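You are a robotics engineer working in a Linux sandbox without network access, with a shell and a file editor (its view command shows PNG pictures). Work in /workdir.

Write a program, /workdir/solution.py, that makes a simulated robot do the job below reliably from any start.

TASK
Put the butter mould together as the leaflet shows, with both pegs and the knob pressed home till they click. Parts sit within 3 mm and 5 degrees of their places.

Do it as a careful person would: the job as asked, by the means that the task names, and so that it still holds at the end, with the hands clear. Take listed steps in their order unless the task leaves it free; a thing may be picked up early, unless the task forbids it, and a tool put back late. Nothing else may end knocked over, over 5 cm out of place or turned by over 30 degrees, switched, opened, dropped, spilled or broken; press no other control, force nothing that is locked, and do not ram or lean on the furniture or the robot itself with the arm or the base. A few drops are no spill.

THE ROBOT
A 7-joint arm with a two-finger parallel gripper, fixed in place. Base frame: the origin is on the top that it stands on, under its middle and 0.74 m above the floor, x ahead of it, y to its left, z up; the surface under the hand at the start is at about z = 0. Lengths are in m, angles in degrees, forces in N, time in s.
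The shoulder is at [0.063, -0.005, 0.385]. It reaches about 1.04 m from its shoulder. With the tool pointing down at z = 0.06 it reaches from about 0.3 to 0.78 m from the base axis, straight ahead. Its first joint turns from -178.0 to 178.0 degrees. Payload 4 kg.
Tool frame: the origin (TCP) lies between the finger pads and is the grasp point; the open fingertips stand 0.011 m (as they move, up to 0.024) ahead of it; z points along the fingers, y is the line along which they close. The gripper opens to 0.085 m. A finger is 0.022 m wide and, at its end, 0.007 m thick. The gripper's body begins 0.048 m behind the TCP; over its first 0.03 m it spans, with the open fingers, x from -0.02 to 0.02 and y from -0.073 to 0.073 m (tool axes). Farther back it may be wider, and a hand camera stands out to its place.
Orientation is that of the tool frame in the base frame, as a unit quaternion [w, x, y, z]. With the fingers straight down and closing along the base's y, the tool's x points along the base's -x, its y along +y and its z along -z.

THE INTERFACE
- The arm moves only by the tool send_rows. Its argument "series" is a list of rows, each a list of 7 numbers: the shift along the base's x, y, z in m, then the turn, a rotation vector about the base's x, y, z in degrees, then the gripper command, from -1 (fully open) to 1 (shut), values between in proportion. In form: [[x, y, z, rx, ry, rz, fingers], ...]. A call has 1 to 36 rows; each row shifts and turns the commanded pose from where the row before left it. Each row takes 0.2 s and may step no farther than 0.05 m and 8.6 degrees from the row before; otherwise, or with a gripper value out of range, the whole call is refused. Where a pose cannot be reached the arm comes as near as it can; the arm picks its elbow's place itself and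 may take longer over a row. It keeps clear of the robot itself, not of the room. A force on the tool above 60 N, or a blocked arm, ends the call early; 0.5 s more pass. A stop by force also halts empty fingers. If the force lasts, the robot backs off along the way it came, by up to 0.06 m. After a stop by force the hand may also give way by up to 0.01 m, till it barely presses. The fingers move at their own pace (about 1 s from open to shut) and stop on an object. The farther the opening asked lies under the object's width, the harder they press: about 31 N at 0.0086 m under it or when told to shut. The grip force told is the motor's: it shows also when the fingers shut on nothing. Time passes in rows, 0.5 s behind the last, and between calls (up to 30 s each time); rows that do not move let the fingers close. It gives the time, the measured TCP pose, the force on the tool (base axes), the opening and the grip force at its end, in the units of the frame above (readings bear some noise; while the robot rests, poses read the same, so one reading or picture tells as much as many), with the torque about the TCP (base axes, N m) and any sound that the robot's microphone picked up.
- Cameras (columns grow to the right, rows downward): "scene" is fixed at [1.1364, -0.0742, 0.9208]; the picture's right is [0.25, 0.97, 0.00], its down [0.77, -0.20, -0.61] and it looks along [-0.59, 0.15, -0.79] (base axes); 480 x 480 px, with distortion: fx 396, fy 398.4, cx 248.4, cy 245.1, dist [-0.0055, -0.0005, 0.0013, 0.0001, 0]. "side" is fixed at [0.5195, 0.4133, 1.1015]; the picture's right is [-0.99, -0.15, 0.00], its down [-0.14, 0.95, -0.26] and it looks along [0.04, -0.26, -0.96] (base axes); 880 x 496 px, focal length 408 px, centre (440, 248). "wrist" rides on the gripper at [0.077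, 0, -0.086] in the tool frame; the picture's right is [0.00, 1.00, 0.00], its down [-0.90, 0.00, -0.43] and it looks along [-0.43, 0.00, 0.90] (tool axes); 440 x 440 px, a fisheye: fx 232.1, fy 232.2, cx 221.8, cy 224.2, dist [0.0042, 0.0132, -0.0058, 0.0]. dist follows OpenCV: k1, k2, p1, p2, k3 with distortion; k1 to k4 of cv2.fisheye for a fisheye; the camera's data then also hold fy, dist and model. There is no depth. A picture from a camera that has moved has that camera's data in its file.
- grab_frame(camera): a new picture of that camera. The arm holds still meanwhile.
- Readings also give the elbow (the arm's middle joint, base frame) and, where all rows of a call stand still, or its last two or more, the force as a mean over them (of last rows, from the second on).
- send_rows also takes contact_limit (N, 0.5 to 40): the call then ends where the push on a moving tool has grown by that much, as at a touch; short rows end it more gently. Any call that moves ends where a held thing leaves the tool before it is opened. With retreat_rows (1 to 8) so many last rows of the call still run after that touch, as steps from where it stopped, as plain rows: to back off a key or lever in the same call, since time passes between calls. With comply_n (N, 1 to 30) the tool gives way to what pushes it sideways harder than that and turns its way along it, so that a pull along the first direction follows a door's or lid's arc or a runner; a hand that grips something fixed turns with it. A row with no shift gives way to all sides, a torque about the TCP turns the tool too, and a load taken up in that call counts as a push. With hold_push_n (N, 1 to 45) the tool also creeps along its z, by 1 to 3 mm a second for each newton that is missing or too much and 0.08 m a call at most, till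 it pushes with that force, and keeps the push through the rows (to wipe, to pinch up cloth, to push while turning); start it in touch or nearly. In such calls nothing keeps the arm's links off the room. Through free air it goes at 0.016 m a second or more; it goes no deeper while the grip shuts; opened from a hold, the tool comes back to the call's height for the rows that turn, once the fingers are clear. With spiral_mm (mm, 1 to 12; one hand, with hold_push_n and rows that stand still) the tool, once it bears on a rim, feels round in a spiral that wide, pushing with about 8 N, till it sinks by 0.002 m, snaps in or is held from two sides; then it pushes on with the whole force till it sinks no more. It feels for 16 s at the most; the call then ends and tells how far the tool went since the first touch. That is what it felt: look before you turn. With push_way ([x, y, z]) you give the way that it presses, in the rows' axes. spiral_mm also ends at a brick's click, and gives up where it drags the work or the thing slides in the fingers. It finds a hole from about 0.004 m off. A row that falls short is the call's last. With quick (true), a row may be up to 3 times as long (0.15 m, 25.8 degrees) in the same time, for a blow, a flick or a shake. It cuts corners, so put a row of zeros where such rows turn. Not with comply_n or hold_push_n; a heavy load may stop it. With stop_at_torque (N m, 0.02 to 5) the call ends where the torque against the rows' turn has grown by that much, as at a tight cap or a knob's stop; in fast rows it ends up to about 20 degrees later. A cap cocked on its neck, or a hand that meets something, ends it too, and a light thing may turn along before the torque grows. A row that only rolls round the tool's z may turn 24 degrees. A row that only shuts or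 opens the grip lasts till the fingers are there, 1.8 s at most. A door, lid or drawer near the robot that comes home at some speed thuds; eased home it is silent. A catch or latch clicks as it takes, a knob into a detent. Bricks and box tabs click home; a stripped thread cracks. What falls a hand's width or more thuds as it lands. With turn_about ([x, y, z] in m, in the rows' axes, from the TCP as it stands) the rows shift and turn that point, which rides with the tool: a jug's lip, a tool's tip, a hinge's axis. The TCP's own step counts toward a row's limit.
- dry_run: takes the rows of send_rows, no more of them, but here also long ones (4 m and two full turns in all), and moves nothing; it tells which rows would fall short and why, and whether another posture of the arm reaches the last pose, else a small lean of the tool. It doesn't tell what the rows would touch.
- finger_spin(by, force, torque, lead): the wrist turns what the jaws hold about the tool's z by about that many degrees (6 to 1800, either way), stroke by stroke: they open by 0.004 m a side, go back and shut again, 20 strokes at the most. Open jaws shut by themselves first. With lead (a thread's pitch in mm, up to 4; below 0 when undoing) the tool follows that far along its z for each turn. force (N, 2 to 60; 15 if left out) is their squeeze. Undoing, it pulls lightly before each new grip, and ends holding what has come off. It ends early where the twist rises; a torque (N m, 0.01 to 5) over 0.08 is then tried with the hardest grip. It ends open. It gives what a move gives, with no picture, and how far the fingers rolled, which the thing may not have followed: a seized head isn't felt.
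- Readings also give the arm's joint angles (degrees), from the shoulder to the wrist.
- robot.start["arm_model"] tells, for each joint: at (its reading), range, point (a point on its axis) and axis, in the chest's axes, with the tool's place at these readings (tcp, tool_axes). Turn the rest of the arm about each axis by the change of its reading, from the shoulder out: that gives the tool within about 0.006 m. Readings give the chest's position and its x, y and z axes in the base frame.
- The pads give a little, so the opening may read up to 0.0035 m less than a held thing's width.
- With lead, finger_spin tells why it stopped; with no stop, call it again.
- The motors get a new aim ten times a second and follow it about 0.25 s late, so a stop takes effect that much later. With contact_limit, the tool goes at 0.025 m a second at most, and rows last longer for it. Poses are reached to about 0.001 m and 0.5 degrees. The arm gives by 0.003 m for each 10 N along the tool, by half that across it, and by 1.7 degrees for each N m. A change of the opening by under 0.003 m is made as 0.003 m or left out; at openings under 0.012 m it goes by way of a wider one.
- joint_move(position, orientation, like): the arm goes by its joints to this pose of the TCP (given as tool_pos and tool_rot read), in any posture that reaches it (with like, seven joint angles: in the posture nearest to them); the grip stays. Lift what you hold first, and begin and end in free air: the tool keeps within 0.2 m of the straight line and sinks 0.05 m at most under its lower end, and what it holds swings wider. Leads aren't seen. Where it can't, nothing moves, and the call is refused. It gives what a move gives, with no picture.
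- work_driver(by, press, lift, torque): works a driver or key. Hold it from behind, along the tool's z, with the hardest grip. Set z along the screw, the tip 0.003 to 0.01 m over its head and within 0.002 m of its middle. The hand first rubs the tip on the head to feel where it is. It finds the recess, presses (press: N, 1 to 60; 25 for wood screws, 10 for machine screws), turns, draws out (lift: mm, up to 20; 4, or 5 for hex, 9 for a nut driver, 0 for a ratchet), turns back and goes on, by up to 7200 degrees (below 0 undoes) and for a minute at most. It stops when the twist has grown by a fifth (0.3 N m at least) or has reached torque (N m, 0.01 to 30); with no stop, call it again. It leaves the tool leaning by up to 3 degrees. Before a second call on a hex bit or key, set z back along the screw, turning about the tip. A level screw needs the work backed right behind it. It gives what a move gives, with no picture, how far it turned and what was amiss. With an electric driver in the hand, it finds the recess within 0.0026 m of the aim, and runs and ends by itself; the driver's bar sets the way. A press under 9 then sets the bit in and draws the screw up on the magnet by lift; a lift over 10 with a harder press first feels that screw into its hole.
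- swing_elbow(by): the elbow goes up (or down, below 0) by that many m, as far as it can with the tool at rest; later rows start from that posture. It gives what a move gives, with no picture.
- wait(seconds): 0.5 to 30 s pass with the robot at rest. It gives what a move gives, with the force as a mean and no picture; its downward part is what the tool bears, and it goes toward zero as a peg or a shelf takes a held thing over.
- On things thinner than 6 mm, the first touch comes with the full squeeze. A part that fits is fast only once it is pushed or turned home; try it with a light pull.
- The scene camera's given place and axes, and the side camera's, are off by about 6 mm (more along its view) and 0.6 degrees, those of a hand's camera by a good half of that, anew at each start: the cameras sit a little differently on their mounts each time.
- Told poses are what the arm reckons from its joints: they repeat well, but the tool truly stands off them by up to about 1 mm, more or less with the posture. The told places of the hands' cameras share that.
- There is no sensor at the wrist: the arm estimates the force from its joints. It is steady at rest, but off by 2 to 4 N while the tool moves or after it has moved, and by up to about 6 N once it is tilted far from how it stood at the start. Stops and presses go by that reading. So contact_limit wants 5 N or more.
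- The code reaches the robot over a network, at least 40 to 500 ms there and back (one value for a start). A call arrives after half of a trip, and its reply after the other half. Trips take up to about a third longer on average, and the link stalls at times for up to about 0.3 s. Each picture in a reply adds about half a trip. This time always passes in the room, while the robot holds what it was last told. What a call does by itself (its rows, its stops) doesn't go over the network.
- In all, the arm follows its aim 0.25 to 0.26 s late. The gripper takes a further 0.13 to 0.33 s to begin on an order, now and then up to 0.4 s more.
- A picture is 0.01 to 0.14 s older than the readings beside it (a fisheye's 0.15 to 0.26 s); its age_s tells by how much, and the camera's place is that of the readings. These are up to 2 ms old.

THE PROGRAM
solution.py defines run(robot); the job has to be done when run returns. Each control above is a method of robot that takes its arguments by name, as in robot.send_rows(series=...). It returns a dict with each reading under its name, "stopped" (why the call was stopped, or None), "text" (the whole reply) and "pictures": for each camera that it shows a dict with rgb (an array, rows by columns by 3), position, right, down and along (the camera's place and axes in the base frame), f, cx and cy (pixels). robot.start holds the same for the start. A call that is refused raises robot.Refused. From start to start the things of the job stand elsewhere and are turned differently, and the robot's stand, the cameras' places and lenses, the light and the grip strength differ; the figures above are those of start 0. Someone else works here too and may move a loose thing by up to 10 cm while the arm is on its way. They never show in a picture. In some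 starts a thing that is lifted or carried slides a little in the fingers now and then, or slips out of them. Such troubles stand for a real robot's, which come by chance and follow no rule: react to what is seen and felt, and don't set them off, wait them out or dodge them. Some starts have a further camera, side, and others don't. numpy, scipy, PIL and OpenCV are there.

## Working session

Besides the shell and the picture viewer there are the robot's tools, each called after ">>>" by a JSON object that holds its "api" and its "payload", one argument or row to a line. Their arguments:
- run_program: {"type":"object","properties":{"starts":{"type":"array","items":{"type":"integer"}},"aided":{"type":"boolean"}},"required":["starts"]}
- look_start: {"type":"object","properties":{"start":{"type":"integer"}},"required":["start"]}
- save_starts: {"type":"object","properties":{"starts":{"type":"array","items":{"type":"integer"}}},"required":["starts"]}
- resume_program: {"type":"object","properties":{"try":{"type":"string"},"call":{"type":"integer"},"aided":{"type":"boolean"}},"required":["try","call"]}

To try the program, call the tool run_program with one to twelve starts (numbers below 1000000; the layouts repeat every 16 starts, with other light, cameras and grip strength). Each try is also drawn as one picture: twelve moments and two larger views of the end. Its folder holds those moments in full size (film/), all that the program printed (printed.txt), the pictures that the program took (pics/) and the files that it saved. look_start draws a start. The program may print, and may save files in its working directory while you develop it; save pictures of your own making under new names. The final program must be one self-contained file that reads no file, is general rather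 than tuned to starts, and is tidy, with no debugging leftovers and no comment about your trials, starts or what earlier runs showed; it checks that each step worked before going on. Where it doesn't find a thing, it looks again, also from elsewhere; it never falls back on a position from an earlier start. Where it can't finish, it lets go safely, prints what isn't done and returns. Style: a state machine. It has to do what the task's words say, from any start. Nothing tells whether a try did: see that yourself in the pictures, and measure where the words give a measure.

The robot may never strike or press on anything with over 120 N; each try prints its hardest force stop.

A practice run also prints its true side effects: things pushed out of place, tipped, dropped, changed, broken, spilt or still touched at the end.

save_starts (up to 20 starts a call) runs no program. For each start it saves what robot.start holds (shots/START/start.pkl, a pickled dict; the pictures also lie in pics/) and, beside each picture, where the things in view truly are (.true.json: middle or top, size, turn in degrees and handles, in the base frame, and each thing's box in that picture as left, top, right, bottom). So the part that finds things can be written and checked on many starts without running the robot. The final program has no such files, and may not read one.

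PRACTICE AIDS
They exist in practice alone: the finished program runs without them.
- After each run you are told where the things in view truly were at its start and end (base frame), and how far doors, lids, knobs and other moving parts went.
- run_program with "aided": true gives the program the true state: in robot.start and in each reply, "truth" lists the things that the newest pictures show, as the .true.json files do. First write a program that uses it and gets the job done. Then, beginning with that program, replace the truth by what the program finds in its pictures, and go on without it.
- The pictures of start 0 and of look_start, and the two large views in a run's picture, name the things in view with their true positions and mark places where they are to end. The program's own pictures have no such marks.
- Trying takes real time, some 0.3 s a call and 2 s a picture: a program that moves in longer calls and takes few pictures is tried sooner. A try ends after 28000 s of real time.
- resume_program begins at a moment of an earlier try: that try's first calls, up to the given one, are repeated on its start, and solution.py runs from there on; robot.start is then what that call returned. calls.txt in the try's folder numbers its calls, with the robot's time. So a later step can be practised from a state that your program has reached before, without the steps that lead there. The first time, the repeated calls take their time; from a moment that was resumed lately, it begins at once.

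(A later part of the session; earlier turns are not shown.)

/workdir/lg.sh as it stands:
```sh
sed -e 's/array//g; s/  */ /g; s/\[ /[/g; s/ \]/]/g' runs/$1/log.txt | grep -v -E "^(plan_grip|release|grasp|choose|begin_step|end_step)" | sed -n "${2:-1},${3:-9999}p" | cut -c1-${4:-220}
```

```bash
cd /workdir && cat src/50_job.py
```

```text
# ---------------------------------------------------------------- the job

SURVEY = ((0.45, -45, 0.38), (0.52, -25, 0.38), (0.56, -5, 0.35), (0.45, 15, 0.33), (0.38, 40, 0.33), (0.36, 62, 0.33),
          (0.38, 84, 0.33))
PATIENCE = 10


class Job:
    """The state machine: each state is a method that does one thing, checks it, and gives the next state."""

    def __init__(self, robot):
        self.robot, self.arm = robot, Arm(robot)
        self.camera, self.world = Camera(robot.start["pictures"]["wrist"], self.arm.measured), World()
        self.planner = Planner(self.world, self.arm.kinematics)
        self.done, self.visits = 0, collections.Counter()
        self.step = self.part = self.plan = self.stance = None
        self.grip = self.likeness = self.goal = None
        self.early, self.entry = 0.0, np.zeros(3)
        self.shunned = []
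        self.misses, self.dropped = 0, False

    def run(self):
        state = self.survey
        while state:
            self.visits[state.__name__] += 1
            state = self.give_up() if self.visits[state.__name__] > PATIENCE else state()

    # ---- looking

    def picture(self):
        shot = self.robot.grab_frame(camera="wrist")["pictures"]["wrist"]
        view = View(shot, self.camera, self.arm.measured[:3, 3], self.arm.width)
        return view if self.world.edges is None else self.world.screen(view)

    def vantage(self, p, distance, aside=0.0, yaw=0.0, pitch=0.0):
        """A free tool pose from which the camera sees p at about this distance, turned so if it can be."""
        azimuth = heading(p - self.arm.kinematics.shoulder)
        options = []
        for more, swing, lean in itertools.product((0, 0.04, 0.08), (0, 45, -45, 90, -90), (0, 15, -15, 30)):
            R = tool_pose((0, 0, 0), azimuth + 180 + yaw + swing, pitch + lean)[:3, :3]
            T = pose(R, p - R @ (self.camera.nominal[:3, 3] + (distance + more) * unit((-0.15, aside, 1))))
            options.append((self.arm.kinematics.strain(T) + more / 0.02 + abs(swing) / 45 + abs(lean) / 20, T))
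        for cost, T in sorted(options, key=lambda option: option[0]):
            if np.isfinite(cost) and self.planner.clearance([T], SPAN) > 0.02:
                return T
        return None

    def look_from(self, poses):
        return [self.picture() for T in poses if T is not None and self.travel(T)]

    def look_at(self, p, distance=0.19):
        """Two views of a spot, from either side; each new look at it is taken from somewhere else."""
        yaw = (0, 40, -40, 80, -80)[(self.visits["locate"] - 1) % 5]
        return self.look_from([self.vantage(p, distance, aside, yaw) for aside in (-0.28, 0.28)])

    def look_round(self):
        """Views of the whole table, from a little elsewhere each time."""
        by = (0, 1, -1)[(self.visits["survey"] + self.visits["search"] - 1) % 3]
        return self.look_from([self.arm.kinematics.outward(radius + 0.05 * by, azimuth + 8 * by, height)
                               for radius, azimuth, height in SURVEY])

    def sight_part(self, view, doubt):
        """Follows the part's slides in the fingers and tells whether it slid; with `doubt` its seat is fitted anew."""
        kind, seat = self.part.kind, inv(self.grip)
        pads = (fingertip(self.plan.width) - 8 * MM) * Z
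        slide = self.likeness.slide(view, pads)
        if slide is not None:
            seat = slide @ seat
            self.likeness = Likeness(view, kind, seat)
        if doubt:
            leeway = spread(0.25 * doubt, 0.15, 0.15 * doubt, 0.15, 0.2 * doubt, 0.3)
            seat = fit(kind.shape, seat, [view.from_hand()], [], frame_at(pads), leeway, (3 + doubt / 2, 3, 2.5, 2.5))[0]
        self.grip, self.part.T = inv(seat), self.arm.measured @ seat
        return slide is not None

    def sight_hole(self, view):
        """Where the yoke's hole for the peg is, counted from its proper place."""
        yoke = self.world.mould.T @ next(step.T for step in STEPS if step.kind is YOKE)
        T, support = max((fit(YOKE.shape, yoke @ spin(Z, degrees), [view], [self.part], yoke,
                              spread(1, 1, 0.05, 0.02, 0.02, 1), (6, 5, 4, 3, 2.5, 2.5)) for degrees in (0, 2, -2)),
                         key=lambda found: found[1])
        hole = np.r_[self.step.T[:2, 3], 12 * MM]
        return (apply(T, hole) - apply(yoke, hole)) * (1, 1, 0) * (support > 0.35)

    # ---- moving

    def holding(self):
        return self.grip is not None and -5 * MM < self.arm.width - self.plan.width < 4 * MM

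    def travel(self, T):
        """Takes the hand, with what it holds, to T by a safe way."""
        arm = self.arm
        points, but = hand(round(arm.width / MM))[1][::2], []
        if self.grip is not None:
            points, but = np.r_[points, apply(inv(self.grip), self.part.kind.skin[::3])], [self.part]
        if arm.kinematics.solve(T) is None:
            return False
        up, postures, over = self.planner.route(arm.aim, arm.joints, T, points, *but)
        there = apart(arm.aim, up)[0] < 2 * MM or arm.line(up, 0.025)
        for q in postures:
            there = there and arm.swing(over if q is postures[-1] else arm.kinematics.forward(q), q)
        return there and arm.follow([T] if postures else [over, T], 0.025)

    def hover(self, height):
        """The tool pose that holds the part this high over its place."""
        return self.world.mould.T @ shift(z=height) @ self.goal @ self.grip

    def height(self):
        """How high over its place the held part stands."""
        return self.arm.measured[2, 3] - self.hover(0)[2, 3]

    def lower(self, height, aside):
        """Lets the part down, this far to one side of its place, till it is at the height or meets something."""
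        self.arm.line(moved(self.hover(self.height()), aside), 1.6 * MM)
        self.arm.line(moved(self.hover(height), aside), 1.6 * MM, contact_limit=8)
        return self.height()

    def thread(self, height, aside, enough):
        """Lowers a round part, and tries round about till it is low enough."""
        hops = ring(1.3, 0, 6) if self.misses % 2 == 0 else ring(2.5, 0, 8)
        reached = self.lower(height, aside)
        for hop in hops * MM:
            if reached < enough or not self.holding():
                break
            self.arm.rise(2.5 * MM)
            reached = self.lower(height, aside + hop)
        return reached < enough

    def let_go(self, opening):
        arm = self.arm
        self.part.T = arm.measured @ inv(self.grip)
        arm.jaws(opening)
        self.grip = None
        arm.line(arm.aim @ shift(z=-BACK), 8 * MM)
        arm.jaws(SPAN)

    # ---- states

    def survey(self):
        """Looks over the table and finds the mould and the parts."""
        arm, world, camera = self.arm, self.world, self.camera
        arm.rise(max(0.4 - arm.aim[2, 3], 0), 0.02)
        views = self.look_round()
        if len(views) < 3:
            return self.survey
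        camera.learn_colour(views)
        chart = Chart(views, world.LOW, world.HIGH, 6 * MM)
        world.learn_table(chart)
        world.find(world.leaflet, chart)
        views = [world.screen(view) for view in views]
        world.find(world.mould, world.chart(views))
        if world.mould.T is None:
            return self.survey
        world.mould.T = calibrate(camera, BASE.shape, world.mould.T, views)
        chart = world.chart(views)
        world.find_boards(chart)
        for part in world.loose:
            world.find(part, chart)
        return self.calibrate

    def calibrate(self):
        """Looks at the base from all round, to learn just where it stands and how the camera sits on the hand."""
        mould, mount = self.world.mould, self.camera.mount
        views = self.look_from([self.vantage(mould.middle, 0.2, 0, yaw, pitch)
                                for yaw, pitch in ((-120, 0), (-80, 35), (-20, -30), (20, 0), (80, 35), (120, 0))])
        T = calibrate(self.camera, BASE.shape, mould.T, views, height=0.7)
        steady = spread(0.3, 0.3, 0.1, 0.05, 0.05, 0.2)
        if len(views) > 2 and min(fit(BASE.shape, T, [view], [], T, steady, (3, 3))[1] for view in views) > 0.4:
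            self.arm.set_datum(T[2, 3])
            mould.T = moved(T, -T[2, 3] * Z)
            return self.begin_step
        self.camera.mount = mount
        return self.calibrate if self.world.sight_mould(views[-1:]) else self.survey

    def begin_step(self):
        if self.done == len(STEPS):
            return self.finish
        self.visits.clear()
        self.step, self.shunned, self.dropped = STEPS[self.done], [], False
        return self.choose

    def choose(self):
        self.part = min((part for part in self.world.loose if part.kind is self.step.kind),
                        key=lambda part: np.inf if part.T is None else np.linalg.norm(part.middle[:2]))
        return self.search if self.part.T is None else self.locate

    def locate(self):
        """Takes a close look at the part and at what lies round it."""
        world, part, spot = self.world, self.part, self.part.middle
        views = self.look_at(spot)
        if not views or not world.track(part, views, closely=True, anyhow=self.dropped):
            part.T = None
            return self.search
        if np.linalg.norm(part.middle - spot) > 0.04:
            return self.locate
        if part.kind is self.step.kind and world.mould.distance(part.middle) < 0.04:
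            world.sight_mould(views)
            if self.in_place(part.T):
                return self.press if self.step.clicks and not self.visits["press"] else self.end_step
        for other in world.loose:
            if other is not part and other.T is not None and other.distance(part.middle) < part.kind.radius + 0.04:
                world.track(other, views)
        return self.plan_grip

    def in_place(self, T):
        distance, degrees = self.world.astray(self.step, T)
        return distance < 2.4 * MM and degrees < (1.5 if self.step.kind is YOKE else 4)

    def search(self):
        """Looks over the whole table for the parts that are not where they were."""
        world, views = self.world, self.look_round()
        if views:
            chart = world.chart(views)
            for part in world.loose:
                if part.T is not None and world.judge(part.kind, part.T, views, (7, 6, 5, 4, 3, 3), but=[part])[0] < 0.6:
                    part.T = None
            for part in world.loose:
                if part.T is None:
                    world.find(part, chart, anyhow=part is self.part and (self.dropped or self.visits["search"] > 1))
        return self.choose

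    def plan_grip(self):
        self.plan = self.planner.fetch(self.part, self.step, shunned=self.shunned)
        return self.approach if self.plan else self.make_room

    def make_room(self):
        """Turns to the neighbour that is most in the way of a part that can't be taken."""
        world, part = self.world, self.part
        near = [other for other in world.loose
                if other is not part and other.T is not None and other.distance(part.middle) < part.kind.radius + 0.04]
        for other in sorted(near, key=lambda other: other.distance(apply(part.T, part.kind.skin)).min()):
            if self.visits["make_room"] > 1 and self.planner.fetch(other, self.step):
                self.part = other
                break
        return self.locate

    def approach(self):
        """Brings the hand before the part, and makes sure that the part is still there."""
        world, part, plan = self.world, self.part, self.plan
        if not self.travel(plan.tool @ shift(z=-BACK)):
            self.shunned.append(plan.grip)
            return self.locate
        view = self.picture()
        score, T = world.judge(part.kind, part.T, [view], (5, 4, 3, 3), leeway=0.3, but=[part])
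        if score < 0.8 or np.linalg.norm(apply(T, part.kind.middle) - part.middle) > 3.5 * MM:
            self.shunned += [plan.grip] * (self.visits["approach"] > 1)
            return self.locate
        others = [other for other in world.near(part.middle, part.kind.radius + 0.08, part) if other.kind.colour != "slate"]
        T = fit(part.kind.shape, part.T, [view], others, frame_at(part.middle), spread(1, 1, 0.03, 0.02, 0.02, 1),
                (4, 3, 2.5, 2.5))[0]
        self.plan, part.T = plan._replace(tool=T @ inv(part.T) @ plan.tool), T
        return self.grasp

    def grasp(self):
        arm, plan = self.arm, self.plan
        arm.jaws(plan.opening)
        there = arm.line(plan.tool @ shift(z=-0.045)) and arm.line(plan.tool, 3 * MM, contact_limit=8)
        if there or np.linalg.norm(arm.measured[:3, 3] - plan.tool[:3, 3]) < 1.5 * MM:
            arm.jaws(0)
            self.grip = plan.grip
            if self.holding():
                return self.lift
            self.grip = None
            arm.jaws(plan.opening)
        self.shunned.append(plan.grip)
        arm.line(plan.tool @ shift(z=-BACK), 8 * MM)
        arm.jaws(SPAN)
        return self.locate

    def lift(self):
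        arm = self.arm
        self.likeness, self.misses = Likeness(self.picture(), self.part.kind, inv(self.grip)), 0
        if not (arm.rise(0.024, 4 * MM) and arm.rise(0.05) and self.holding()):
            return self.recover
        self.sight_part(self.picture(), doubt=3 if self.dropped else 1)
        return self.carry

    def carry(self):
        """Takes the part to high over its place, if the grip will do there."""
        planner, mould, step = self.planner, self.world.mould, self.step
        if self.part.kind is not step.kind or not self.plan.direct:
            return self.lay_down
        poses, costs = planner.goal_poses(step)
        costs = costs + [apart(T, self.part.T)[1] / 500 for T in poses]
        self.stance = planner.put(self.part, self.grip, self.plan.width, poses, costs)
        if self.stance.tool is None:
            return self.lay_down
        release = inv(mould.T) @ self.stance.tool @ inv(self.grip)
        self.early = apply(release, step.kind.middle)[2] - apply(step.T, step.kind.middle)[2]
        self.goal = shift(z=-self.early) @ release
        overhead = mould.kind.corners[:, 2].max() - step.T[2, 3]
        return self.align if self.travel(self.hover(max(step.depth + 0.045, overhead + 0.02))) else self.recover

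    def align(self):
        """Comes down over the place by stages, looking each time at the part in the fingers and at the mould."""
        arm, world, step = self.arm, self.world, self.step
        for above in (0.025, 0.009, 0.004):
            if not self.holding():
                return self.recover
            view, before = self.picture(), world.mould.T
            slid = self.sight_part(view, doubt=3 if self.misses and above > 0.02 else 0)
            if not world.sight_mould([view]):
                return self.seek_mould
            if slid or apart(before, world.mould.T)[0] > 8 * MM:
                return self.carry
            if step.kind is PEG and above > 0.005:
                self.entry = self.sight_hole(view)
            if not arm.line(self.hover(step.depth + above), 8 * MM):
                return self.recover
        return self.insert

    def seek_mould(self):
        """Looks for the mould from high above, with the part in the hand."""
        world = self.world
        views = self.look_from([self.vantage(world.mould.middle, 0.3, aside, 40 * self.visits["seek_mould"] - 60)
                                for aside in (-0.3, 0.3)])
        if not self.holding():
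            return self.recover
        for view in views:
            view.clear &= ~view.silhouette(self.part.kind.shape.pieces, view.tool @ inv(self.grip), 3)
        self.part.T = self.arm.measured @ inv(self.grip)
        return self.carry if views and world.sight_mould(views) else self.seek_mould

    def insert(self):
        """Lets the part down into its place, feeling for the way where it catches."""
        arm, step, centre = self.arm, self.step, np.zeros(3)
        arm.clicked = False
        bottom = self.early or -3 * MM
        enough = max(self.early, {PEG: 12 * MM, KNOB: 6 * MM}.get(step.kind, 0)) + 2.5 * MM
        if step.kind is PEG:
            inside = (self.thread(step.depth - 8 * MM, self.entry, step.depth - 6 * MM)
                      and self.thread(bottom, centre, enough))
        elif step.kind.round:
            inside = self.thread(bottom, centre, enough)
        else:
            if self.lower(bottom, centre) > enough and self.holding():
                arm.push_down(10, spiral_mm=3)
                if enough < self.height() < step.depth - 3 * MM:
                    self.lower(bottom, centre)
            inside = self.height() < enough
        if not self.holding():
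            return self.recover
        if inside:
            return self.release
        self.misses += 1
        arm.rise(step.depth + 0.04 - self.height(), 5 * MM)
        return self.align if self.misses < 3 else self.lay_down

    def release(self):
        """Centres a part that has play in its place, and lets go."""
        if self.step.kind in (PLUNGER, YOKE):
            height = max(min(self.height(), 0.5 * MM) + 0.5 * MM, self.early)
            for _ in range(2):
                self.arm.line(self.hover(height), 1 * MM)
        self.let_go(self.stance.opening)
        return self.press if self.step.clicks else self.check

    def press(self):
        """Presses the part home with the shut fingertips, harder and harder till it clicks."""
        arm, step, mould = self.arm, self.step, self.world.mould
        top = apply(mould.T @ step.T, (0, 0, step.kind.corners[:, 2].max() + fingertip(0)))
        tools = [tool_pose(top, heading(mould.T[:3, 0]) + yaw) for yaw in range(0, 360, 30)]
        tool = min(tools, key=lambda T: arm.kinematics.strain(T) + crowding(self.planner.clearance([T], 0, self.part))
                   + 0.002 * angle(T[:3, 0], arm.aim[:3, 0]))
        if not self.travel(moved(tool, 0.05 * Z)):
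            return self.press
        arm.jaws(0)
        arm.line(moved(tool, 0.022 * Z))
        arm.line(moved(tool, -0.03 * Z), 1.5 * MM, contact_limit=20)
        for force in (30, 45, 45):
            if not arm.clicked:
                arm.push_down(force)
        for height in (0.03, 0.05):
            arm.line(moved(tool, height * Z), 8 * MM)
        arm.jaws(SPAN)
        return self.check

    def check(self):
        """Looks whether the part sits in its place; in doubt it is looked at more closely."""
        world, step, part = self.world, self.step, self.part
        view = self.picture()
        world.sight_mould([view])
        goal = world.mould.T @ step.T
        T, support = fit(step.kind.shape, goal, [view], [world.mould], frame_at(apply(goal, step.kind.middle)),
                         spread(1, 1, 0.5, 0.7, 0.7, 1), (6, 5, 4, 3, 2.5, 2.5))
        part.T = T
        if step.clicks and not self.arm.clicked and self.visits["press"] < 2:
            return self.press
        if self.arm.clicked or support > 0.4 and self.in_place(T):
            return self.end_step
        self.dropped = True
        return self.locate

    def end_step(self):
        self.world.build_in(self.part, self.step)
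        self.done += 1
        return self.begin_step

    def lay_down(self):
        """Lays the part on a free spot of the table, to take it up anew or to have it out of the way."""
        arm = self.arm
        stance = self.planner.lay_down(self.part, self.grip, self.plan.width, self.step)
        if stance.tool is None:
            return self.give_up
        if not (self.travel(moved(stance.tool, 0.03 * Z)) and self.holding()):
            return self.recover
        arm.line(moved(stance.tool, -3 * MM * Z), 2 * MM, contact_limit=6)
        self.let_go(stance.opening)
        self.dropped = True
        return self.locate if self.part.kind is self.step.kind else self.choose

    def recover(self):
        """Goes on after a move that fell short, or looks for a part that has left the fingers."""
        arm, part = self.arm, self.part
        if not self.holding() or self.visits["recover"] > 1:
            arm.jaws(0)
        if self.holding():
            arm.rise(0.02)
            return self.carry if self.visits["recover"] < 3 else self.lay_down
        part.T = arm.measured @ inv(self.grip)
        part.T = moved(part.T, (0.015 - part.middle[2]) * Z)
        self.grip, self.dropped = None, True
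        arm.rise(0.05)
        arm.jaws(SPAN)
        return self.locate

    def finish(self):
        self.arm.rise(0.08)
        print("The butter mould is put together.")

    def give_up(self):
        """Sets down what the hand holds, clears the hand, and tells what is left to do."""
        arm = self.arm
        if self.holding():
            stance = self.planner.lay_down(self.part, self.grip, self.plan.width, self.step)
            if stance.tool is not None:
                self.travel(moved(stance.tool, 0.03 * Z))
            arm.rise(-arm.aim[2, 3], 4 * MM, contact_limit=6)
            self.let_go(self.plan.opening)
        arm.rise(0.08)
        print("Not done:", ", ".join(step.kind.name for step in STEPS[self.done:]))


def run(robot):
    Job(robot).run()
```

>>> {"api": "run_program", "payload": {
  "starts": [32,33,34,47],
  "aided": true
}}

```text
start 32: the program ran to its end; ended at 948 s after 520 calls; force stops 0; side effects: none; picture: runs/017_start32/film.png
truly, at the start (base frame, m): butter mould base middle [0.516, 0.092, 0.045], turned 135.0 degrees; long side middle [0.676, -0.13, 0.04], turned 134.0 degrees; short end middle [0.753, -0.055, 0.037], turned 134.0 degrees; long side middle [0.714, -0.093, 0.04], turned 134.0 degrees; short end middle [0.792, -0.017, 0.037], turned 134.0 degrees; carved block middle [0.407, 0.252, 0.018], turned -30.0 degrees; plunger middle [0.299, 0.366, 0.052], turned 135.0 degrees; yoke middle [0.281, 0.26, 0.022], turned 135.0 degrees; stop collar middle [0.471, 0.376, 0.011], turned -61.0 degrees; yoke peg middle [0.467, 0.318, 0.031], turned 135.0 degrees; yoke peg middle [0.422, 0.432, 0.009], turned -47.0 degrees; plunger knob middle [0.311, 0.436, 0.023], turned -40.0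 degrees; leaflet middle [0.479, -0.338, 0.133], turned 143.0 degrees
truly, at the end (base frame, m): butter mould base middle [0.576, 0.114, 0.045], turned 135.0 degrees; long side middle [0.599, 0.136, 0.058], turned 135.0 degrees; short end middle [0.616, 0.074, 0.061], turned -135.0 degrees; long side middle [0.554, 0.091, 0.058], turned 135.0 degrees; short end middle [0.537, 0.153, 0.061], turned 45.0 degrees; carved block middle [0.576, 0.114, 0.036], turned -45.0 degrees; plunger middle [0.577, 0.114, 0.09], turned 135.0 degrees; yoke middle [0.577, 0.114, 0.096], turned 135.0 degrees; stop collar middle [0.578, 0.114, 0.108], turned -60.0 degrees; yoke peg middle [0.644, 0.046, 0.097], turned 136.0 degrees; yoke peg middle [0.508, 0.181, 0.097], turned 90.0 degrees; plunger knob middle [0.577, 0.114, 0.137], turned -50.0 degrees; slotted board middle [0.734, -0.074, 0.009], turned 134.0 degrees; butter board middle [0.343, 0.322, 0.013], turned 135.0 degrees
The butter mould is put together.
survey calibrate | | | | | | | | | lay_down locate | search locate | | t948

start 33: the program ran to its end; ended at 1108 s after 496 calls; force stops 0; side effects: none; picture: runs/017_start33/film.png
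truly, at the start (base frame, m): butter mould base middle [0.524, 0.105, 0.045], turned 138.0 degrees; long side middle [0.684, -0.12, 0.04], turned 135.0 degrees; short end middle [0.761, -0.044, 0.037], turned 135.0 degrees; long side middle [0.722, -0.082, 0.04], turned 135.0 degrees; short end middle [0.799, -0.006, 0.037], turned 135.0 degrees; carved block middle [0.41, 0.296, 0.018], turned 147.0 degrees; plunger middle [0.267, 0.439, 0.05], turned -37.0 degrees; yoke middle [0.281, 0.26, 0.022], turned 135.0 degrees; stop collar middle [0.354, 0.378, 0.014], turned -114.0 degrees; yoke peg middle [0.443, 0.458, 0.009], turned -146.0 degrees; yoke peg middle [0.485, 0.347, 0.017], turned -2.0 degrees; plunger knob middle [0.362, 0.495, 0.015], turned -65.0 degrees; butter board middle [0.343, 0.322, 0.013], turned 135.0 degrees
truly, at the end (base frame, m): butter mould base middle [0.524, 0.105, 0.045], turned 138.0 degrees; long side middle [0.545, 0.129, 0.058], turned 138.0 degrees; short end middle [0.566, 0.068, 0.061], turned -132.0 degrees; long side middle [0.502, 0.081, 0.058], turned 138.0 degrees; short end middle [0.482, 0.142, 0.061], turned 48.0 degrees; carved block middle [0.524, 0.105, 0.036], turned 138.0 degrees; plunger middle [0.524, 0.106, 0.09], turned -42.0 degrees; yoke middle [0.523, 0.106, 0.096], turned 138.0 degrees; stop collar middle [0.354, 0.378, 0.014], turned -114.0 degrees; yoke peg middle [0.443, 0.458, 0.009], turned -146.0 degrees; yoke peg middle [0.479, -0.109, 0.009], turned -90.0 degrees; plunger knob middle [0.362, 0.495, 0.015], turned -65.0 degrees; leaflet middle [0.444, -0.339, 0.133], turned 145.0 degrees; slotted board middle [0.741, -0.063, 0.009], turned 135.0 degrees
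Not done: peg, peg, collar, knob
| | | | | | | | lay_down locate lay_down locate lay_down locate lay_down locate lay_down locate lay_down locate lay_down locate lay_down locate lay_down locate lay_down give_up t1108

start 34: the program ran to its end; ended at 686 s after 353 calls; force stops 0; side effects: none; picture: runs/017_start34/film.png
truly, at the start (base frame, m): butter mould base middle [0.516, 0.021, 0.045], turned 135.0 degrees; long side middle [0.697, -0.213, 0.04], turned 141.0 degrees; short end middle [0.765, -0.129, 0.037], turned 141.0 degrees; long side middle [0.731, -0.171, 0.04], turned 141.0 degrees; short end middle [0.798, -0.087, 0.037], turned 141.0 degrees; carved block middle [0.402, 0.199, 0.018], turned -127.0 degrees; plunger middle [0.158, 0.319, 0.044], turned 130.0 degrees; yoke middle [0.281, 0.189, 0.022], turned 135.0 degrees; stop collar middle [0.331, 0.24, 0.014], turned -78.0 degrees; yoke peg middle [0.434, 0.351, 0.011], turned 56.0 degrees; yoke peg middle [0.481, 0.27, 0.017], turned 140.0 degrees; plunger knob middle [0.314, 0.428, 0.015], turned 117.0 degrees
truly, at the end (base frame, m): butter mould base middle [0.461, 0.013, 0.045], turned 136.0 degrees; long side middle [0.697, -0.213, 0.04], turned 141.0 degrees; short end middle [0.765, -0.129, 0.037], turned 141.0 degrees; long side middle [0.731, -0.171, 0.04], turned 141.0 degrees; short end middle [0.798, -0.087, 0.037], turned 141.0 degrees; carved block middle [0.462, 0.012, 0.036], turned -44.0 degrees; plunger middle [0.158, 0.319, 0.044], turned 130.0 degrees; yoke middle [0.281, 0.189, 0.022], turned 135.0 degrees; stop collar middle [0.331, 0.24, 0.014], turned -78.0 degrees; yoke peg middle [0.434, 0.351, 0.011], turned 53.0 degrees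; yoke peg middle [0.48, 0.269, 0.017], turned -132.0 degrees; plunger knob middle [0.314, 0.428, 0.015], turned 117.0 degrees
Not done: carved block, long side, long side, short end, short end, plunger, yoke, peg, peg, collar, knob
calibrate | recover locate locate recover locate locate search search search search search search search search search search give_up t686

start 47: the program ran to its end; ended at 697 s after 320 calls; force stops 0; side effects: none; picture: runs/017_start47/film.png
truly, at the start (base frame, m): butter mould base middle [0.42, 0.132, 0.045], turned -134.0 degrees; long side middle [0.599, -0.165, 0.04], turned 140.0 degrees; short end middle [0.668, -0.082, 0.037], turned 140.0 degrees; long side middle [0.634, -0.124, 0.04], turned 140.0 degrees; short end middle [0.703, -0.041, 0.037], turned 140.0 degrees; carved block middle [0.287, 0.238, 0.018], turned 133.0 degrees; plunger middle [0.156, 0.468, 0.044], turned 29.0 degrees; yoke middle [0.18, 0.223, 0.022], turned 133.0 degrees; stop collar middle [0.336, 0.356, 0.014], turned 41.0 degrees; yoke peg middle [0.218, 0.291, 0.017], turned 132.0 degrees; yoke peg middle [0.258, 0.332, 0.017], turned 20.0 degrees; plunger knob middle [0.239, 0.479, 0.018], turned 41.0 degrees; butter board middle [0.244, 0.283, 0.013], turned 133.0 degrees
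truly, at the end (base frame, m): butter mould base middle [0.42, 0.132, 0.045], turned -134.0 degrees; long side middle [0.599, -0.165, 0.04], turned 140.0 degrees; short end middle [0.668, -0.082, 0.037], turned 140.0 degrees; long side middle [0.634, -0.124, 0.04], turned 140.0 degrees; short end middle [0.703, -0.041, 0.037], turned 140.0 degrees; carved block middle [0.42, 0.132, 0.036], turned -134.0 degrees; plunger middle [0.156, 0.468, 0.044], turned 29.0 degrees; yoke middle [0.18, 0.223, 0.022], turned 133.0 degrees; stop collar middle [0.336, 0.356, 0.014], turned 41.0 degrees; yoke peg middle [0.219, 0.293, 0.017], turned 43.0 degrees; yoke peg middle [0.258, 0.33, 0.017], turned -69.0 degrees; plunger knob middle [0.239, 0.479, 0.018], turned 41.0 degrees; butter board middle [0.244, 0.283, 0.013], turned 133.0 degrees
Not done: carved block, long side, long side, short end, short end, plunger, yoke, peg, peg, collar, knob
| locate align locate search search search search search search search search search search give_up t697
```

```bash
cd /workdir && sh lg.sh 017_start34 1 70 200; echo ------; sh lg.sh 017_start47 1 60 200
```

```text
survey t0.0 pic 0
 cpu 25.9
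calibrate t29.3 pic 7
 mould True [34.27 43.57 -0.44 1.08]
 mount [0.86 2.06 -5.97 -0.34 0.03 0.12] datum 0.00 missing []
calibrate t95.3 pic 13
 mount [-1.62 2.59 -6.23 -0.35 0.16 -0.03] datum -0.24 missing []
locate carved block t137.2 pic 19
 track carved block True [403. 198. 18.] by [-2. 2. 1.] TRUE-est [-0.8 1. -0.] tilt 0/0.0 yaw -127.0/53.8
 plan 2.3 direct True w51 open 61 tilt 0 tcp [-0. 0. 31.]
approach carved block t148.4 pic 21
 send 1 {} t161 z39.4 off [-0. 0.2 0.5] F [-0.5 -1.1 0.9] w51.3 
lift carved block t160.9 pic 22
 part [-0.1 -0.1 0.1 -0. 0.1 0.] TRUE-est [0.5 -0.5 -1.3] tilt 0/0.2 yaw -126.0/54.5
carry carved block t165.2 pic 24
 swing False [2. 33. 0. 114. 0. 32. 134.] [7.2 33.5 -3.6 114.3 3.4 32.3 98.8] the held thing left the tool; the commanded pose is now the measured one w24.3
 stance 0.5 tilt 0 early -0
recover carved block t171.5 pic 24
 send 1 {} t172 z160.5 off [-0.1 0.2 0.] F [0.3 -3.5 0.8] w0.0 
locate carved block t176.4 pic 24
 track carved block True [515. 112. 18.] by [63. 42. 3.] TRUE-est [-0.3 0.2 -8.] tilt 0/180.0 yaw -51.0/-51.0
locate carved block t184.6 pic 26
 track carved block True [515. 113. 11.] by [-0. 1. -7.] TRUE-est [-0.3 -0.6 -0.8] tilt 0/3.6 yaw -51.0/128.6
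 in_place False 117.7 mm 8.2 deg TRUE-est [54.9 100.2 -26.2] tilt 0/0.0 yaw -51.0/136.0
 plan 7.7 direct True w51 open 55 tilt 4 tcp [25. 0. 33.]
approach carved block t197.3 pic 28
 send 1 {} t212 z35.3 off [0.2 -0.4 2.1] F [-0.8 -4.1 7.3] w51.3 
lift carved block t212.0 pic 29
 part [0.2 0.1 0.2 -0. -0.5 0.1] TRUE-est [0.9 0.9 -3.7] tilt 0/3.3 yaw -50.0/129.6
carry carved block t216.4 pic 31
 stance 0.0 tilt 0 early 0
align carved block t219.9 pic 31
 held TRUE-est [1.1 0. -4.3] tilt 3/0.1 yaw -43.0/136.1
insert carved block t225.3 pic 34
 send 10 {'contact_limit': 8} t228 z70.8 off [-3. -4.2 14.7] F [-8.7 -9.8 13.1] w33.5 STOP row 7: touch 
 lowered [0. 0.] to -3.0: 11.7
 at [-0.6 5.5 11.6 0.4 -0.2 -0.4]
recover carved block t228.5 pic 34
 send 1 {} t230 z69.4 off [4.4 5.6 -1.4] F [-1.7 -2. -0.3] w0.0 STOP row 1: the held thing left the tool 
 send 7 {} t230 z76.5 off [4.1 5.5 -44.3] F [0.1 -1.2 0.2] w0.0 STOP row 1: the held thing left the tool 
locate carved block t232.5 pic 34
 track carved block True [325. 141. 26.] by [-137. 127. 11.] TRUE-est [137.5 -128.6 10.] tilt 0/0.0 yaw -44.0/135.3
locate carved block t243.5 pic 36
 track carved block False [325. 141. 26.] by [0. 0. 0.] TRUE-est [137.5 -128.6 10.] tilt 0/0.0 yaw -44.0/135.3
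search carved block t266.6 pic 38
 cpu 14.4
search carved block t298.4 pic 45
 cpu 12.6
search carved block t341.1 pic 52
 cpu 17.6
search carved block t380.3 pic 59
 cpu 14.6
search carved block t422.7 pic 66
 cpu 14.2
search carved block t465.4 pic 73
 cpu 15.6
search carved block t505.9 pic 80
 cpu 14.5
search carved block t547.4 pic 87
 cpu 12.7
search carved block t589.8 pic 94
 cpu 14.9
search carved block t629.6 pic 101
 cpu 13.5
give_up carved block t669.8 pic 108
------
survey t0.0 pic 0
 cpu 28.1
calibrate t32.4 pic 7
 mount [-2.59 0.65 2. -0.04 0.17 -0.01] datum -0.62 missing []
locate carved block t101.2 pic 13
 track carved block True [288. 238. 18.] by [0. 0. 1.] TRUE-est [-1.2 -0.4 0.] tilt 0/0.0 yaw 133.0/133.2
 plan 2.3 direct True w51 open 61 tilt 0 tcp [-0. 0. 31.]
approach carved block t113.1 pic 15
 send 16 {'contact_limit': 8} t130 z46.3 off [-0. 0.2 8.] F [0.7 -1.7 2.7] w61.1 STOP row 15: touch 
locate carved block t134.0 pic 16
 track carved block True [310. 259. 18.] by [23. 20. 0.] TRUE-est [-0.4 0.4 0.] tilt 0/0.0 yaw 133.0/132.7
 plan 5.8 direct True w51 open 55 tilt 0 tcp [-0. 0. 31.]
approach carved block t142.9 pic 18
 send 1 {} t163 z38.9 off [0.3 0.4 0.4] F [-1.9 0.5 2.1] w50.9 
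lift carved block t163.1 pic 19
 part [-0.1 0.1 0.2 0. 0.2 -0.] TRUE-est [-0.8 -0. -0.3] tilt 0/0.3 yaw 133.0/133.0
carry carved block t168.3 pic 21
 stance 0.5 tilt 0 early 0
align carved block t178.4 pic 21
 part SLID [-0.1 0.1 4.7 0. 0.2 -0.] TRUE-est [-1.4 -0. -1.3] tilt 0/0.1 yaw -134.0/-134.0
 held TRUE-est [-1.4 -0. -1.3] tilt 0/0.1 yaw -134.0/-134.0
carry carved block t181.5 pic 23
 stance 0.0 tilt 0 early 0
align carved block t185.4 pic 23
 held TRUE-est [-0.9 -0.8 -1.2] tilt 0/0.1 yaw -134.0/-133.9
insert carved block t192.5 pic 26
 send 10 {'contact_limit': 8} t196 z62.1 off [0.4 0.1 4.] F [-0.8 -1.6 1.2] w50.9 STOP row 10: touch 
 lowered [0. 0.] to -3.0: 1.0
 at [-0.3 0.3 1. 0.2 0. 0.1]
check carved block t202.2 pic 26
locate carved block t202.2 pic 27
 track carved block False [421. 133. 36.] by [0. 0. 0.] TRUE-est [-0.5 -0.8 0.2] tilt 0/0.7 yaw -134.0/45.8
 cpu 6.3
search carved block t212.0 pic 29
 cpu 14.1
search carved block t250.8 pic 36
 cpu 14.4
search carved block t300.1 pic 43
 cpu 16.6
search carved block t346.3 pic 50
 cpu 15.1
search carved block t394.1 pic 57
 cpu 14.7
search carved block t441.9 pic 64
 cpu 17.3
search carved block t488.6 pic 71
 cpu 15.7
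search carved block t536.8 pic 78
 cpu 15.5
search carved block t586.6 pic 85
 cpu 15.4
search carved block t634.6 pic 92
 cpu 14.0
give_up carved block t680.2 pic 99
```

```bash
cd /workdir && sh lg.sh 017_start33 | tail -n +95 | head -80 | cut -c1-200; echo -----; sh lg.sh 017_start32 | grep -n -E "SLID|lay_down|search|calibrate|mount|mould|cpu"
```

```text
 stance 0.1 tilt 8 early 0
align plunger t499.4 pic 63
 held TRUE-est [0.3 -0.1 -0.3] tilt 1/0.3 yaw -42.0/-41.8
insert plunger t507.9 pic 66
 lowered [0. 0.] to 0.0: 0.8
 at [1.2 0.3 0.8 -0.1 0.2 0.]
check plunger t526.5 pic 66
 in_place True 1.5 mm 0.6 deg TRUE-est [-0.8 1. 0.4] tilt 0/0.0 yaw -42.0/138.1
locate yoke t526.5 pic 67
 track yoke True [281. 259. 22.] by [1. -0. 0.] TRUE-est [0.2 0.9 -0.] tilt 0/0.0 yaw 135.0/134.9
 track collar True [352. 372. 19.] by [-2. -5. 5.] TRUE-est [2.3 5.6 -5.5] tilt 0/20.7 yaw -114.0/52.0
 plan 1.7 direct True w50 open 60 tilt 0 tcp [0. 0. -8.]
approach yoke t536.7 pic 69
 send 1 {} t557 z36.3 off [-0.3 0.1 0.2] F [0.2 1.6 -0.7] w49.9 
lift yoke t556.8 pic 70
 part [0.2 0.1 -0.2 -0. 0.1 0.1] TRUE-est [-0.3 0.4 -0.2] tilt 0/179.9 yaw 135.0/134.8
carry yoke t562.7 pic 72
 stance 1.1 tilt 0 early 5
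align yoke t570.1 pic 72
 held TRUE-est [0.3 0. 0.1] tilt 0/179.8 yaw 138.0/138.1
insert yoke t578.1 pic 75
 lowered [0. 0.] to 5.0: 4.6
 at [-0.3 0.6 -4.6 -0.1 -0.2 0.1]
check yoke t595.5 pic 75
 in_place True 0.8 mm 0.3 deg TRUE-est [-0.9 0.9 0.] tilt 0/0.0 yaw 138.0/138.2
locate peg t595.5 pic 76
 track peg True [485. 348. 17.] by [-0. 2. -0.] TRUE-est [0.7 -0.3 0.1] tilt 90/90.2 yaw 82.0/-7.8
 plan 28.4 direct False w8 open 18 tilt 15 tcp [-20. 0. 14.]
approach peg t605.9 pic 78
 send 1 {} t626 z37.3 off [-0.1 0.1 0.4] F [0.6 0.1 0.3] w8.0 
lift peg t625.5 pic 79
 part [0.1 -0. 0. 0. 0. -0.] TRUE-est [0.4 -0.1 -1.1] tilt 90/90.1 yaw 82.0/-97.4
carry peg t631.3 pic 81
 stance 1.1 tilt 0 early 5
lay_down peg t631.3 pic 81
 send 18 {'contact_limit': 6} t647 z29.2 off [0.2 -0.3 2.7] F [0. 0.3 2.1] w7.6 STOP row 18: touch 
locate peg t654.5 pic 81
 track peg True [480. -110. 9.] by [0. -0. 1.] TRUE-est [-0.4 0.4 -0.3] tilt 90/89.6 yaw -90.0/-179.9
 plan 24.7 direct False w18 open 28 tilt 0 tcp [-20. 0. 34.]
approach peg t663.5 pic 83
 send 1 {} t680 z30.7 off [0.2 -0.3 0.5] F [0.2 1.2 0.9] w17.7 
lift peg t680.5 pic 84
 part [-0. 0.1 0.4 -0. 0.2 0.1] TRUE-est [-0.6 0.3 -1.2] tilt 90/89.8 yaw -90.0/146.6
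carry peg t686.3 pic 86
 stance 1.1 tilt 0 early 5
lay_down peg t686.3 pic 86
 send 18 {'contact_limit': 6} t694 z30.3 off [-0.7 -0.5 3.6] F [1.2 0.9 4.] w17.7 STOP row 17: touch 
locate peg t701.3 pic 86
 track peg True [479. -110. 9.] by [-0. 0. -0.] TRUE-est [-0. 0.2 -0.2] tilt 90/89.7 yaw -90.0/-179.0
 plan 24.7 direct False w18 open 28 tilt 0 tcp [-20. 0. 34.]
approach peg t712.7 pic 88
 send 1 {} t731 z29.9 off [0.2 -0.2 0.2] F [-0.2 0.8 0.5] w17.7 
lift peg t731.1 pic 89
 part [-0.2 0.1 0.2 -0. 0. 0.1] TRUE-est [0. 0.7 -1.2] tilt 90/89.8 yaw -89.0/-178.7
carry peg t737.0 pic 91
 stance 1.1 tilt 0 early 5
lay_down peg t737.0 pic 91
 send 18 {'contact_limit': 6} t745 z30.0 off [-0.5 0.2 3.5] F [1.4 0.6 1.8] w17.7 STOP row 18: touch 
locate peg t752.0 pic 91
 track peg True [479. -110. 9.] by [-0. 0. -1.] TRUE-est [-0.3 -0.4 0.2] tilt 90/89.0 yaw -90.0/180.0
 plan 24.8 direct False w18 open 28 tilt 1 tcp [20. 0. 34.]
approach peg t762.8 pic 93
 send 1 {} t782 z29.3 off [0.3 0.3 0.1] F [1.5 -0.4 1.4] w17.7 
lift peg t782.3 pic 94
 part [-0.6 0.1 0. -0. 0. 0.2] TRUE-est [0.3 0.6 -0.5] tilt 90/89.1 yaw -90.0/21.8
carry peg t788.1 pic 96
 stance 1.1 tilt 0 early 5
lay_down peg t788.1 pic 96
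 send 18 {'contact_limit': 6} t796 z29.4 off [-0.7 0. 3.] F [-0.2 -0.3 1.4] w17.7 STOP row 18: touch 
locate peg t803.4 pic 96
 track peg True [480. -110. 10.] by [0. 0. 1.] TRUE-est [0.4 -0.2 -0.7] tilt 90/89.8 yaw -90.0/-179.7
 plan 24.7 direct False w18 open 28 tilt 0 tcp [-20. 0. 34.]
approach peg t815.8 pic 98
 send 1 {} t837 z30.4 off [0.2 0.1 0.3] F [0.9 -0.5 1.4] w17.7 
lift peg t836.7 pic 99
 part [-0.2 0.1 0.4 -0. 0.1 0.1] TRUE-est [0.3 -0.2 -0.6] tilt 90/89.9 yaw -88.0/114.7
carry peg t842.5 pic 101
 stance 1.1 tilt 0 early 5
lay_down peg t842.5 pic 101
 send 18 {'contact_limit': 6} t851 z30.2 off [-0.3 -0.4 3.5] F [1.1 1.7 0.5] w17.7 STOP row 18: touch 
-----
2: cpu 27.9
3:calibrate t28.3 pic 7
4: mould False [0. 0. 0. 0.]
5: mount [0.3 -0.22 7.11 -0.27 0.2 0.07] datum 0.00 missing []
7: cpu 21.9
8:calibrate t129.5 pic 20
9: mount [-1.93 0.29 7.33 -0.19 0.48 -0.13] datum -0.18 missing ['leaflet']
119: mould True [-0.84 0.08 -0.06 0.12]
120: mould True [1.13 -0.07 -0.02 -0.03]
157:lay_down peg t674.1 pic 103
182:search collar t789.5 pic 114
```

```bash
cd /workdir && cat dev.py ov.py k3.py t6.py; python ov.py 017_start47 26 27 28
```

```text
import pickle,glob,re,numpy as np
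def surveys():
    out={}
    for f in sorted(glob.glob('/workdir/runs/01[012]_start*/survey.pkl')):
        n=int(re.search(r'start(\d+)',f).group(1)); s,o=pickle.load(open(f,'rb'))
        tr=[]
        for t in [s['truth']]+[x[4] for x in o]:
            for th in (t['things'] if isinstance(t,dict) else t or []):
                if not any(u['name']==th['name'] and np.linalg.norm(np.array(u['centre'])-th['centre'])<.005 for u in tr): tr.append(th)
        out[n%16]=(s,o,tr)
    return out
from core import *
NAMES={'butter mould base':BASE,'long side':LONG_SIDE,'short end':SHORT_END,'carved block':BLOCK,'plunger':PLUNGER,'yoke':YOKE,'stop collar':COLLAR,'yoke peg':PEG,'plunger knob':KNOB,'leaflet':LEAFLET,'slotted board':RACK,'butter board':BOARD}
def true_pose(t):
    k=NAMES[t['name']]; R=turn(Z,t['yaw'])
    mid=k.middle if k is not RACK else np.array([0,0,.009])
    return pose(R,np.array(t['centre'])-R@mid)
def draw(v,items,sc=3,colour=(0,0,255)):
    im=cv2.resize(np.clip(v.image[...,::-1],0,255).astype(np.uint8),None,fx=sc,fy=sc,interpolation=cv2.INTER_CUBIC)
    for th in items:
        if th.T is None: continue
        l,n=visible_contour(v,th.kind.shape,th.T,[o for o in items if o is not th and o.T is not None])
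        for p in (v.project(apply(th.T,l))+.5)*sc-.5: cv2.circle(im,(int(p[0]*16),int(p[1]*16)),11,colour,-1,cv2.LINE_AA,4)
    return im
def survey_views(o,cam):
    V=[View(x[1],cam,x[2],x[3]) for x in o if x[0]!='scene']; cam.learn_colour(V); return V
KINDS={k.name:k for k in (BASE,LONG_SIDE,SHORT_END,BLOCK,PLUNGER,YOKE,COLLAR,PEG,KNOB,LEAFLET,RACK,BOARD)}
def load(run):
    L=pickle.load(open(glob.glob('/workdir/runs/%s/log.pkl'%run)[-1],'rb'))
    for e in L:
        if 'jpg' in e: e['image']=cv2.imdecode(e.pop('jpg'),1)
        e.setdefault('nominal',inv(L[0]['tool'])@L[0].get('told',np.eye(4))); e.setdefault('told',e['tool']@e['nominal'])
    return L
def things_of(e):
    out=[]
    for n,T in e['things']:
        k=KINDS.get(n)
        if k is None:
            sh=copy.deepcopy(BASE.shape)
            for st in STEPS[:e['placed']]: sh.add(st.kind.shape,st.T)
            k=Kind('mould',sh,'wood',flips=[Z],dyed=PLINTH)
        out.append(Thing(k,T))
    return out
def view_of(e,cam=None):
    if cam is None:
        cam=Camera.__new__(Camera); cam.nominal=e['nominal']; cam.mount=e['mount']; cam.table=e['table']; cam.margin=5
    T=e['told']
    return View(dict(rgb=e['image'],right=T[:3,0],down=T[:3,1],along=T[:3,2],position=T[:3,3],f=e['focal'][0],fy=e['focal'][1],cx=e['centre'][0],cy=e['centre'][1],dist=e['dist']),cam,e['tool'][:3,3],e['opening'])
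def dd(T):
    d=pose_step(T); return np.r_[d[:3]*1e3,np.degrees(d[3:])]
def mould_of(e): return [T for n,T in e['things'] if n in('base','mould')][0]
np.set_printoptions(precision=2,suppress=True,linewidth=200)
from dev import *
import sys,tools
L=load(sys.argv[1]); ims=[]
for n in sys.argv[2:]:
    e=L[int(n)]; v=view_of(e); im=draw(v,[t for t in things_of(e) if np.linalg.norm(t.middle-v.eye)<.6],3)[:960,120:1200]
    cv2.putText(im,'%s %s'%(n,e['state']),(5,40),0,1.3,(255,255,0),2); ims.append(cv2.resize(im,None,fx=(.5 if len(sys.argv)>6 else .7),fy=(.5 if len(sys.argv)>6 else .7),interpolation=cv2.INTER_AREA))
tools.sheet(ims,min(len(ims),2 if len(ims)<=4 else 3),'/workdir/v/ov.jpg',1)
from dev import *
import tools,sys
ims=[]
for a in sys.argv[1:]:
    run,ns=a.split(':'); L=load(run)
    for n in map(int,ns.split(',')):
        e=L[n]; v=view_of(e); k=KINDS[e['part']]; v.image=np.clip((e['image']/255.)**.7*255,0,255).astype(np.float32)
        T=e['tool']@inv(e['plan_grip']) if e['grip'] is not None else [T for nm,T in e['things'] if nm==k.name][0]
        m=apply(T,k.middle); c=v.project(m)*6
        im=draw(v,[Thing(k,T)],6); d=np.linalg.norm(v.eye-m); h=int(232*6*(k.radius+.006)/d)
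        im=cv2.resize(cv2.getRectSubPix(im,(2*h,2*h),(float(c[0]),float(c[1]))),(400,400),interpolation=cv2.INTER_AREA); cv2.putText(im,str(n),(5,25),0,1,(255,255,0),2); ims.append(im)
tools.sheet(ims,4,'/workdir/v/a.jpg',1)
from dev import *
import time,sys
np.set_printoptions(precision=3,suppress=True,linewidth=200)
S=surveys()
for kd in (BLOCK,LONG_SIDE,SHORT_END,PLUNGER,YOKE,PEG,COLLAR,KNOB):
    t0=time.time(); g=grips(kd); print(kd.name,len(g[0]),onward_costs(kd),'%.1fs'%(time.time()-t0))
for k in map(int,sys.argv[1:]):
    Ts,edges,mount=pickle.load(open('v/world%d.pkl'%k,'rb'))
    W=World(); W.edges=edges
    for th,T in zip([W.leaflet,W.mould]+W.boards+W.loose,Ts):
        th.T=T
        if T is not None and th.kind.holds: th.T=W.levelled(th.kind,T,[],[th])
    P=Planner(W,Kinematics(S[k][0])); out=[]
    for st in STEPS:
        part=min((p for p in W.loose if p.kind is st.kind),key=lambda p:np.inf if p.T is None else np.linalg.norm(p.middle[:2]))
        t0=time.time()
        pl=P.fetch(part,st) if part.T is not None else None
        out.append('%s:'%st.kind.name[:3]+('%.1f/%d%s%s'%(pl.cost,angle(pl.tool[:3,2],-Z),'' if pl.direct else 'R','' if pl.opening-pl.width>.009 else 'n') if pl else 'NONE' if part.T is not None else '?')+'(%.0fs)'%(time.time()-t0))
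        W.loose.remove(part)
        W.mould.kind=Kind("mould",copy.deepcopy(W.mould.kind.shape).add(st.kind.shape,st.T),"wood",flips=[Z])
    print(k,' '.join(out),flush=True)
```

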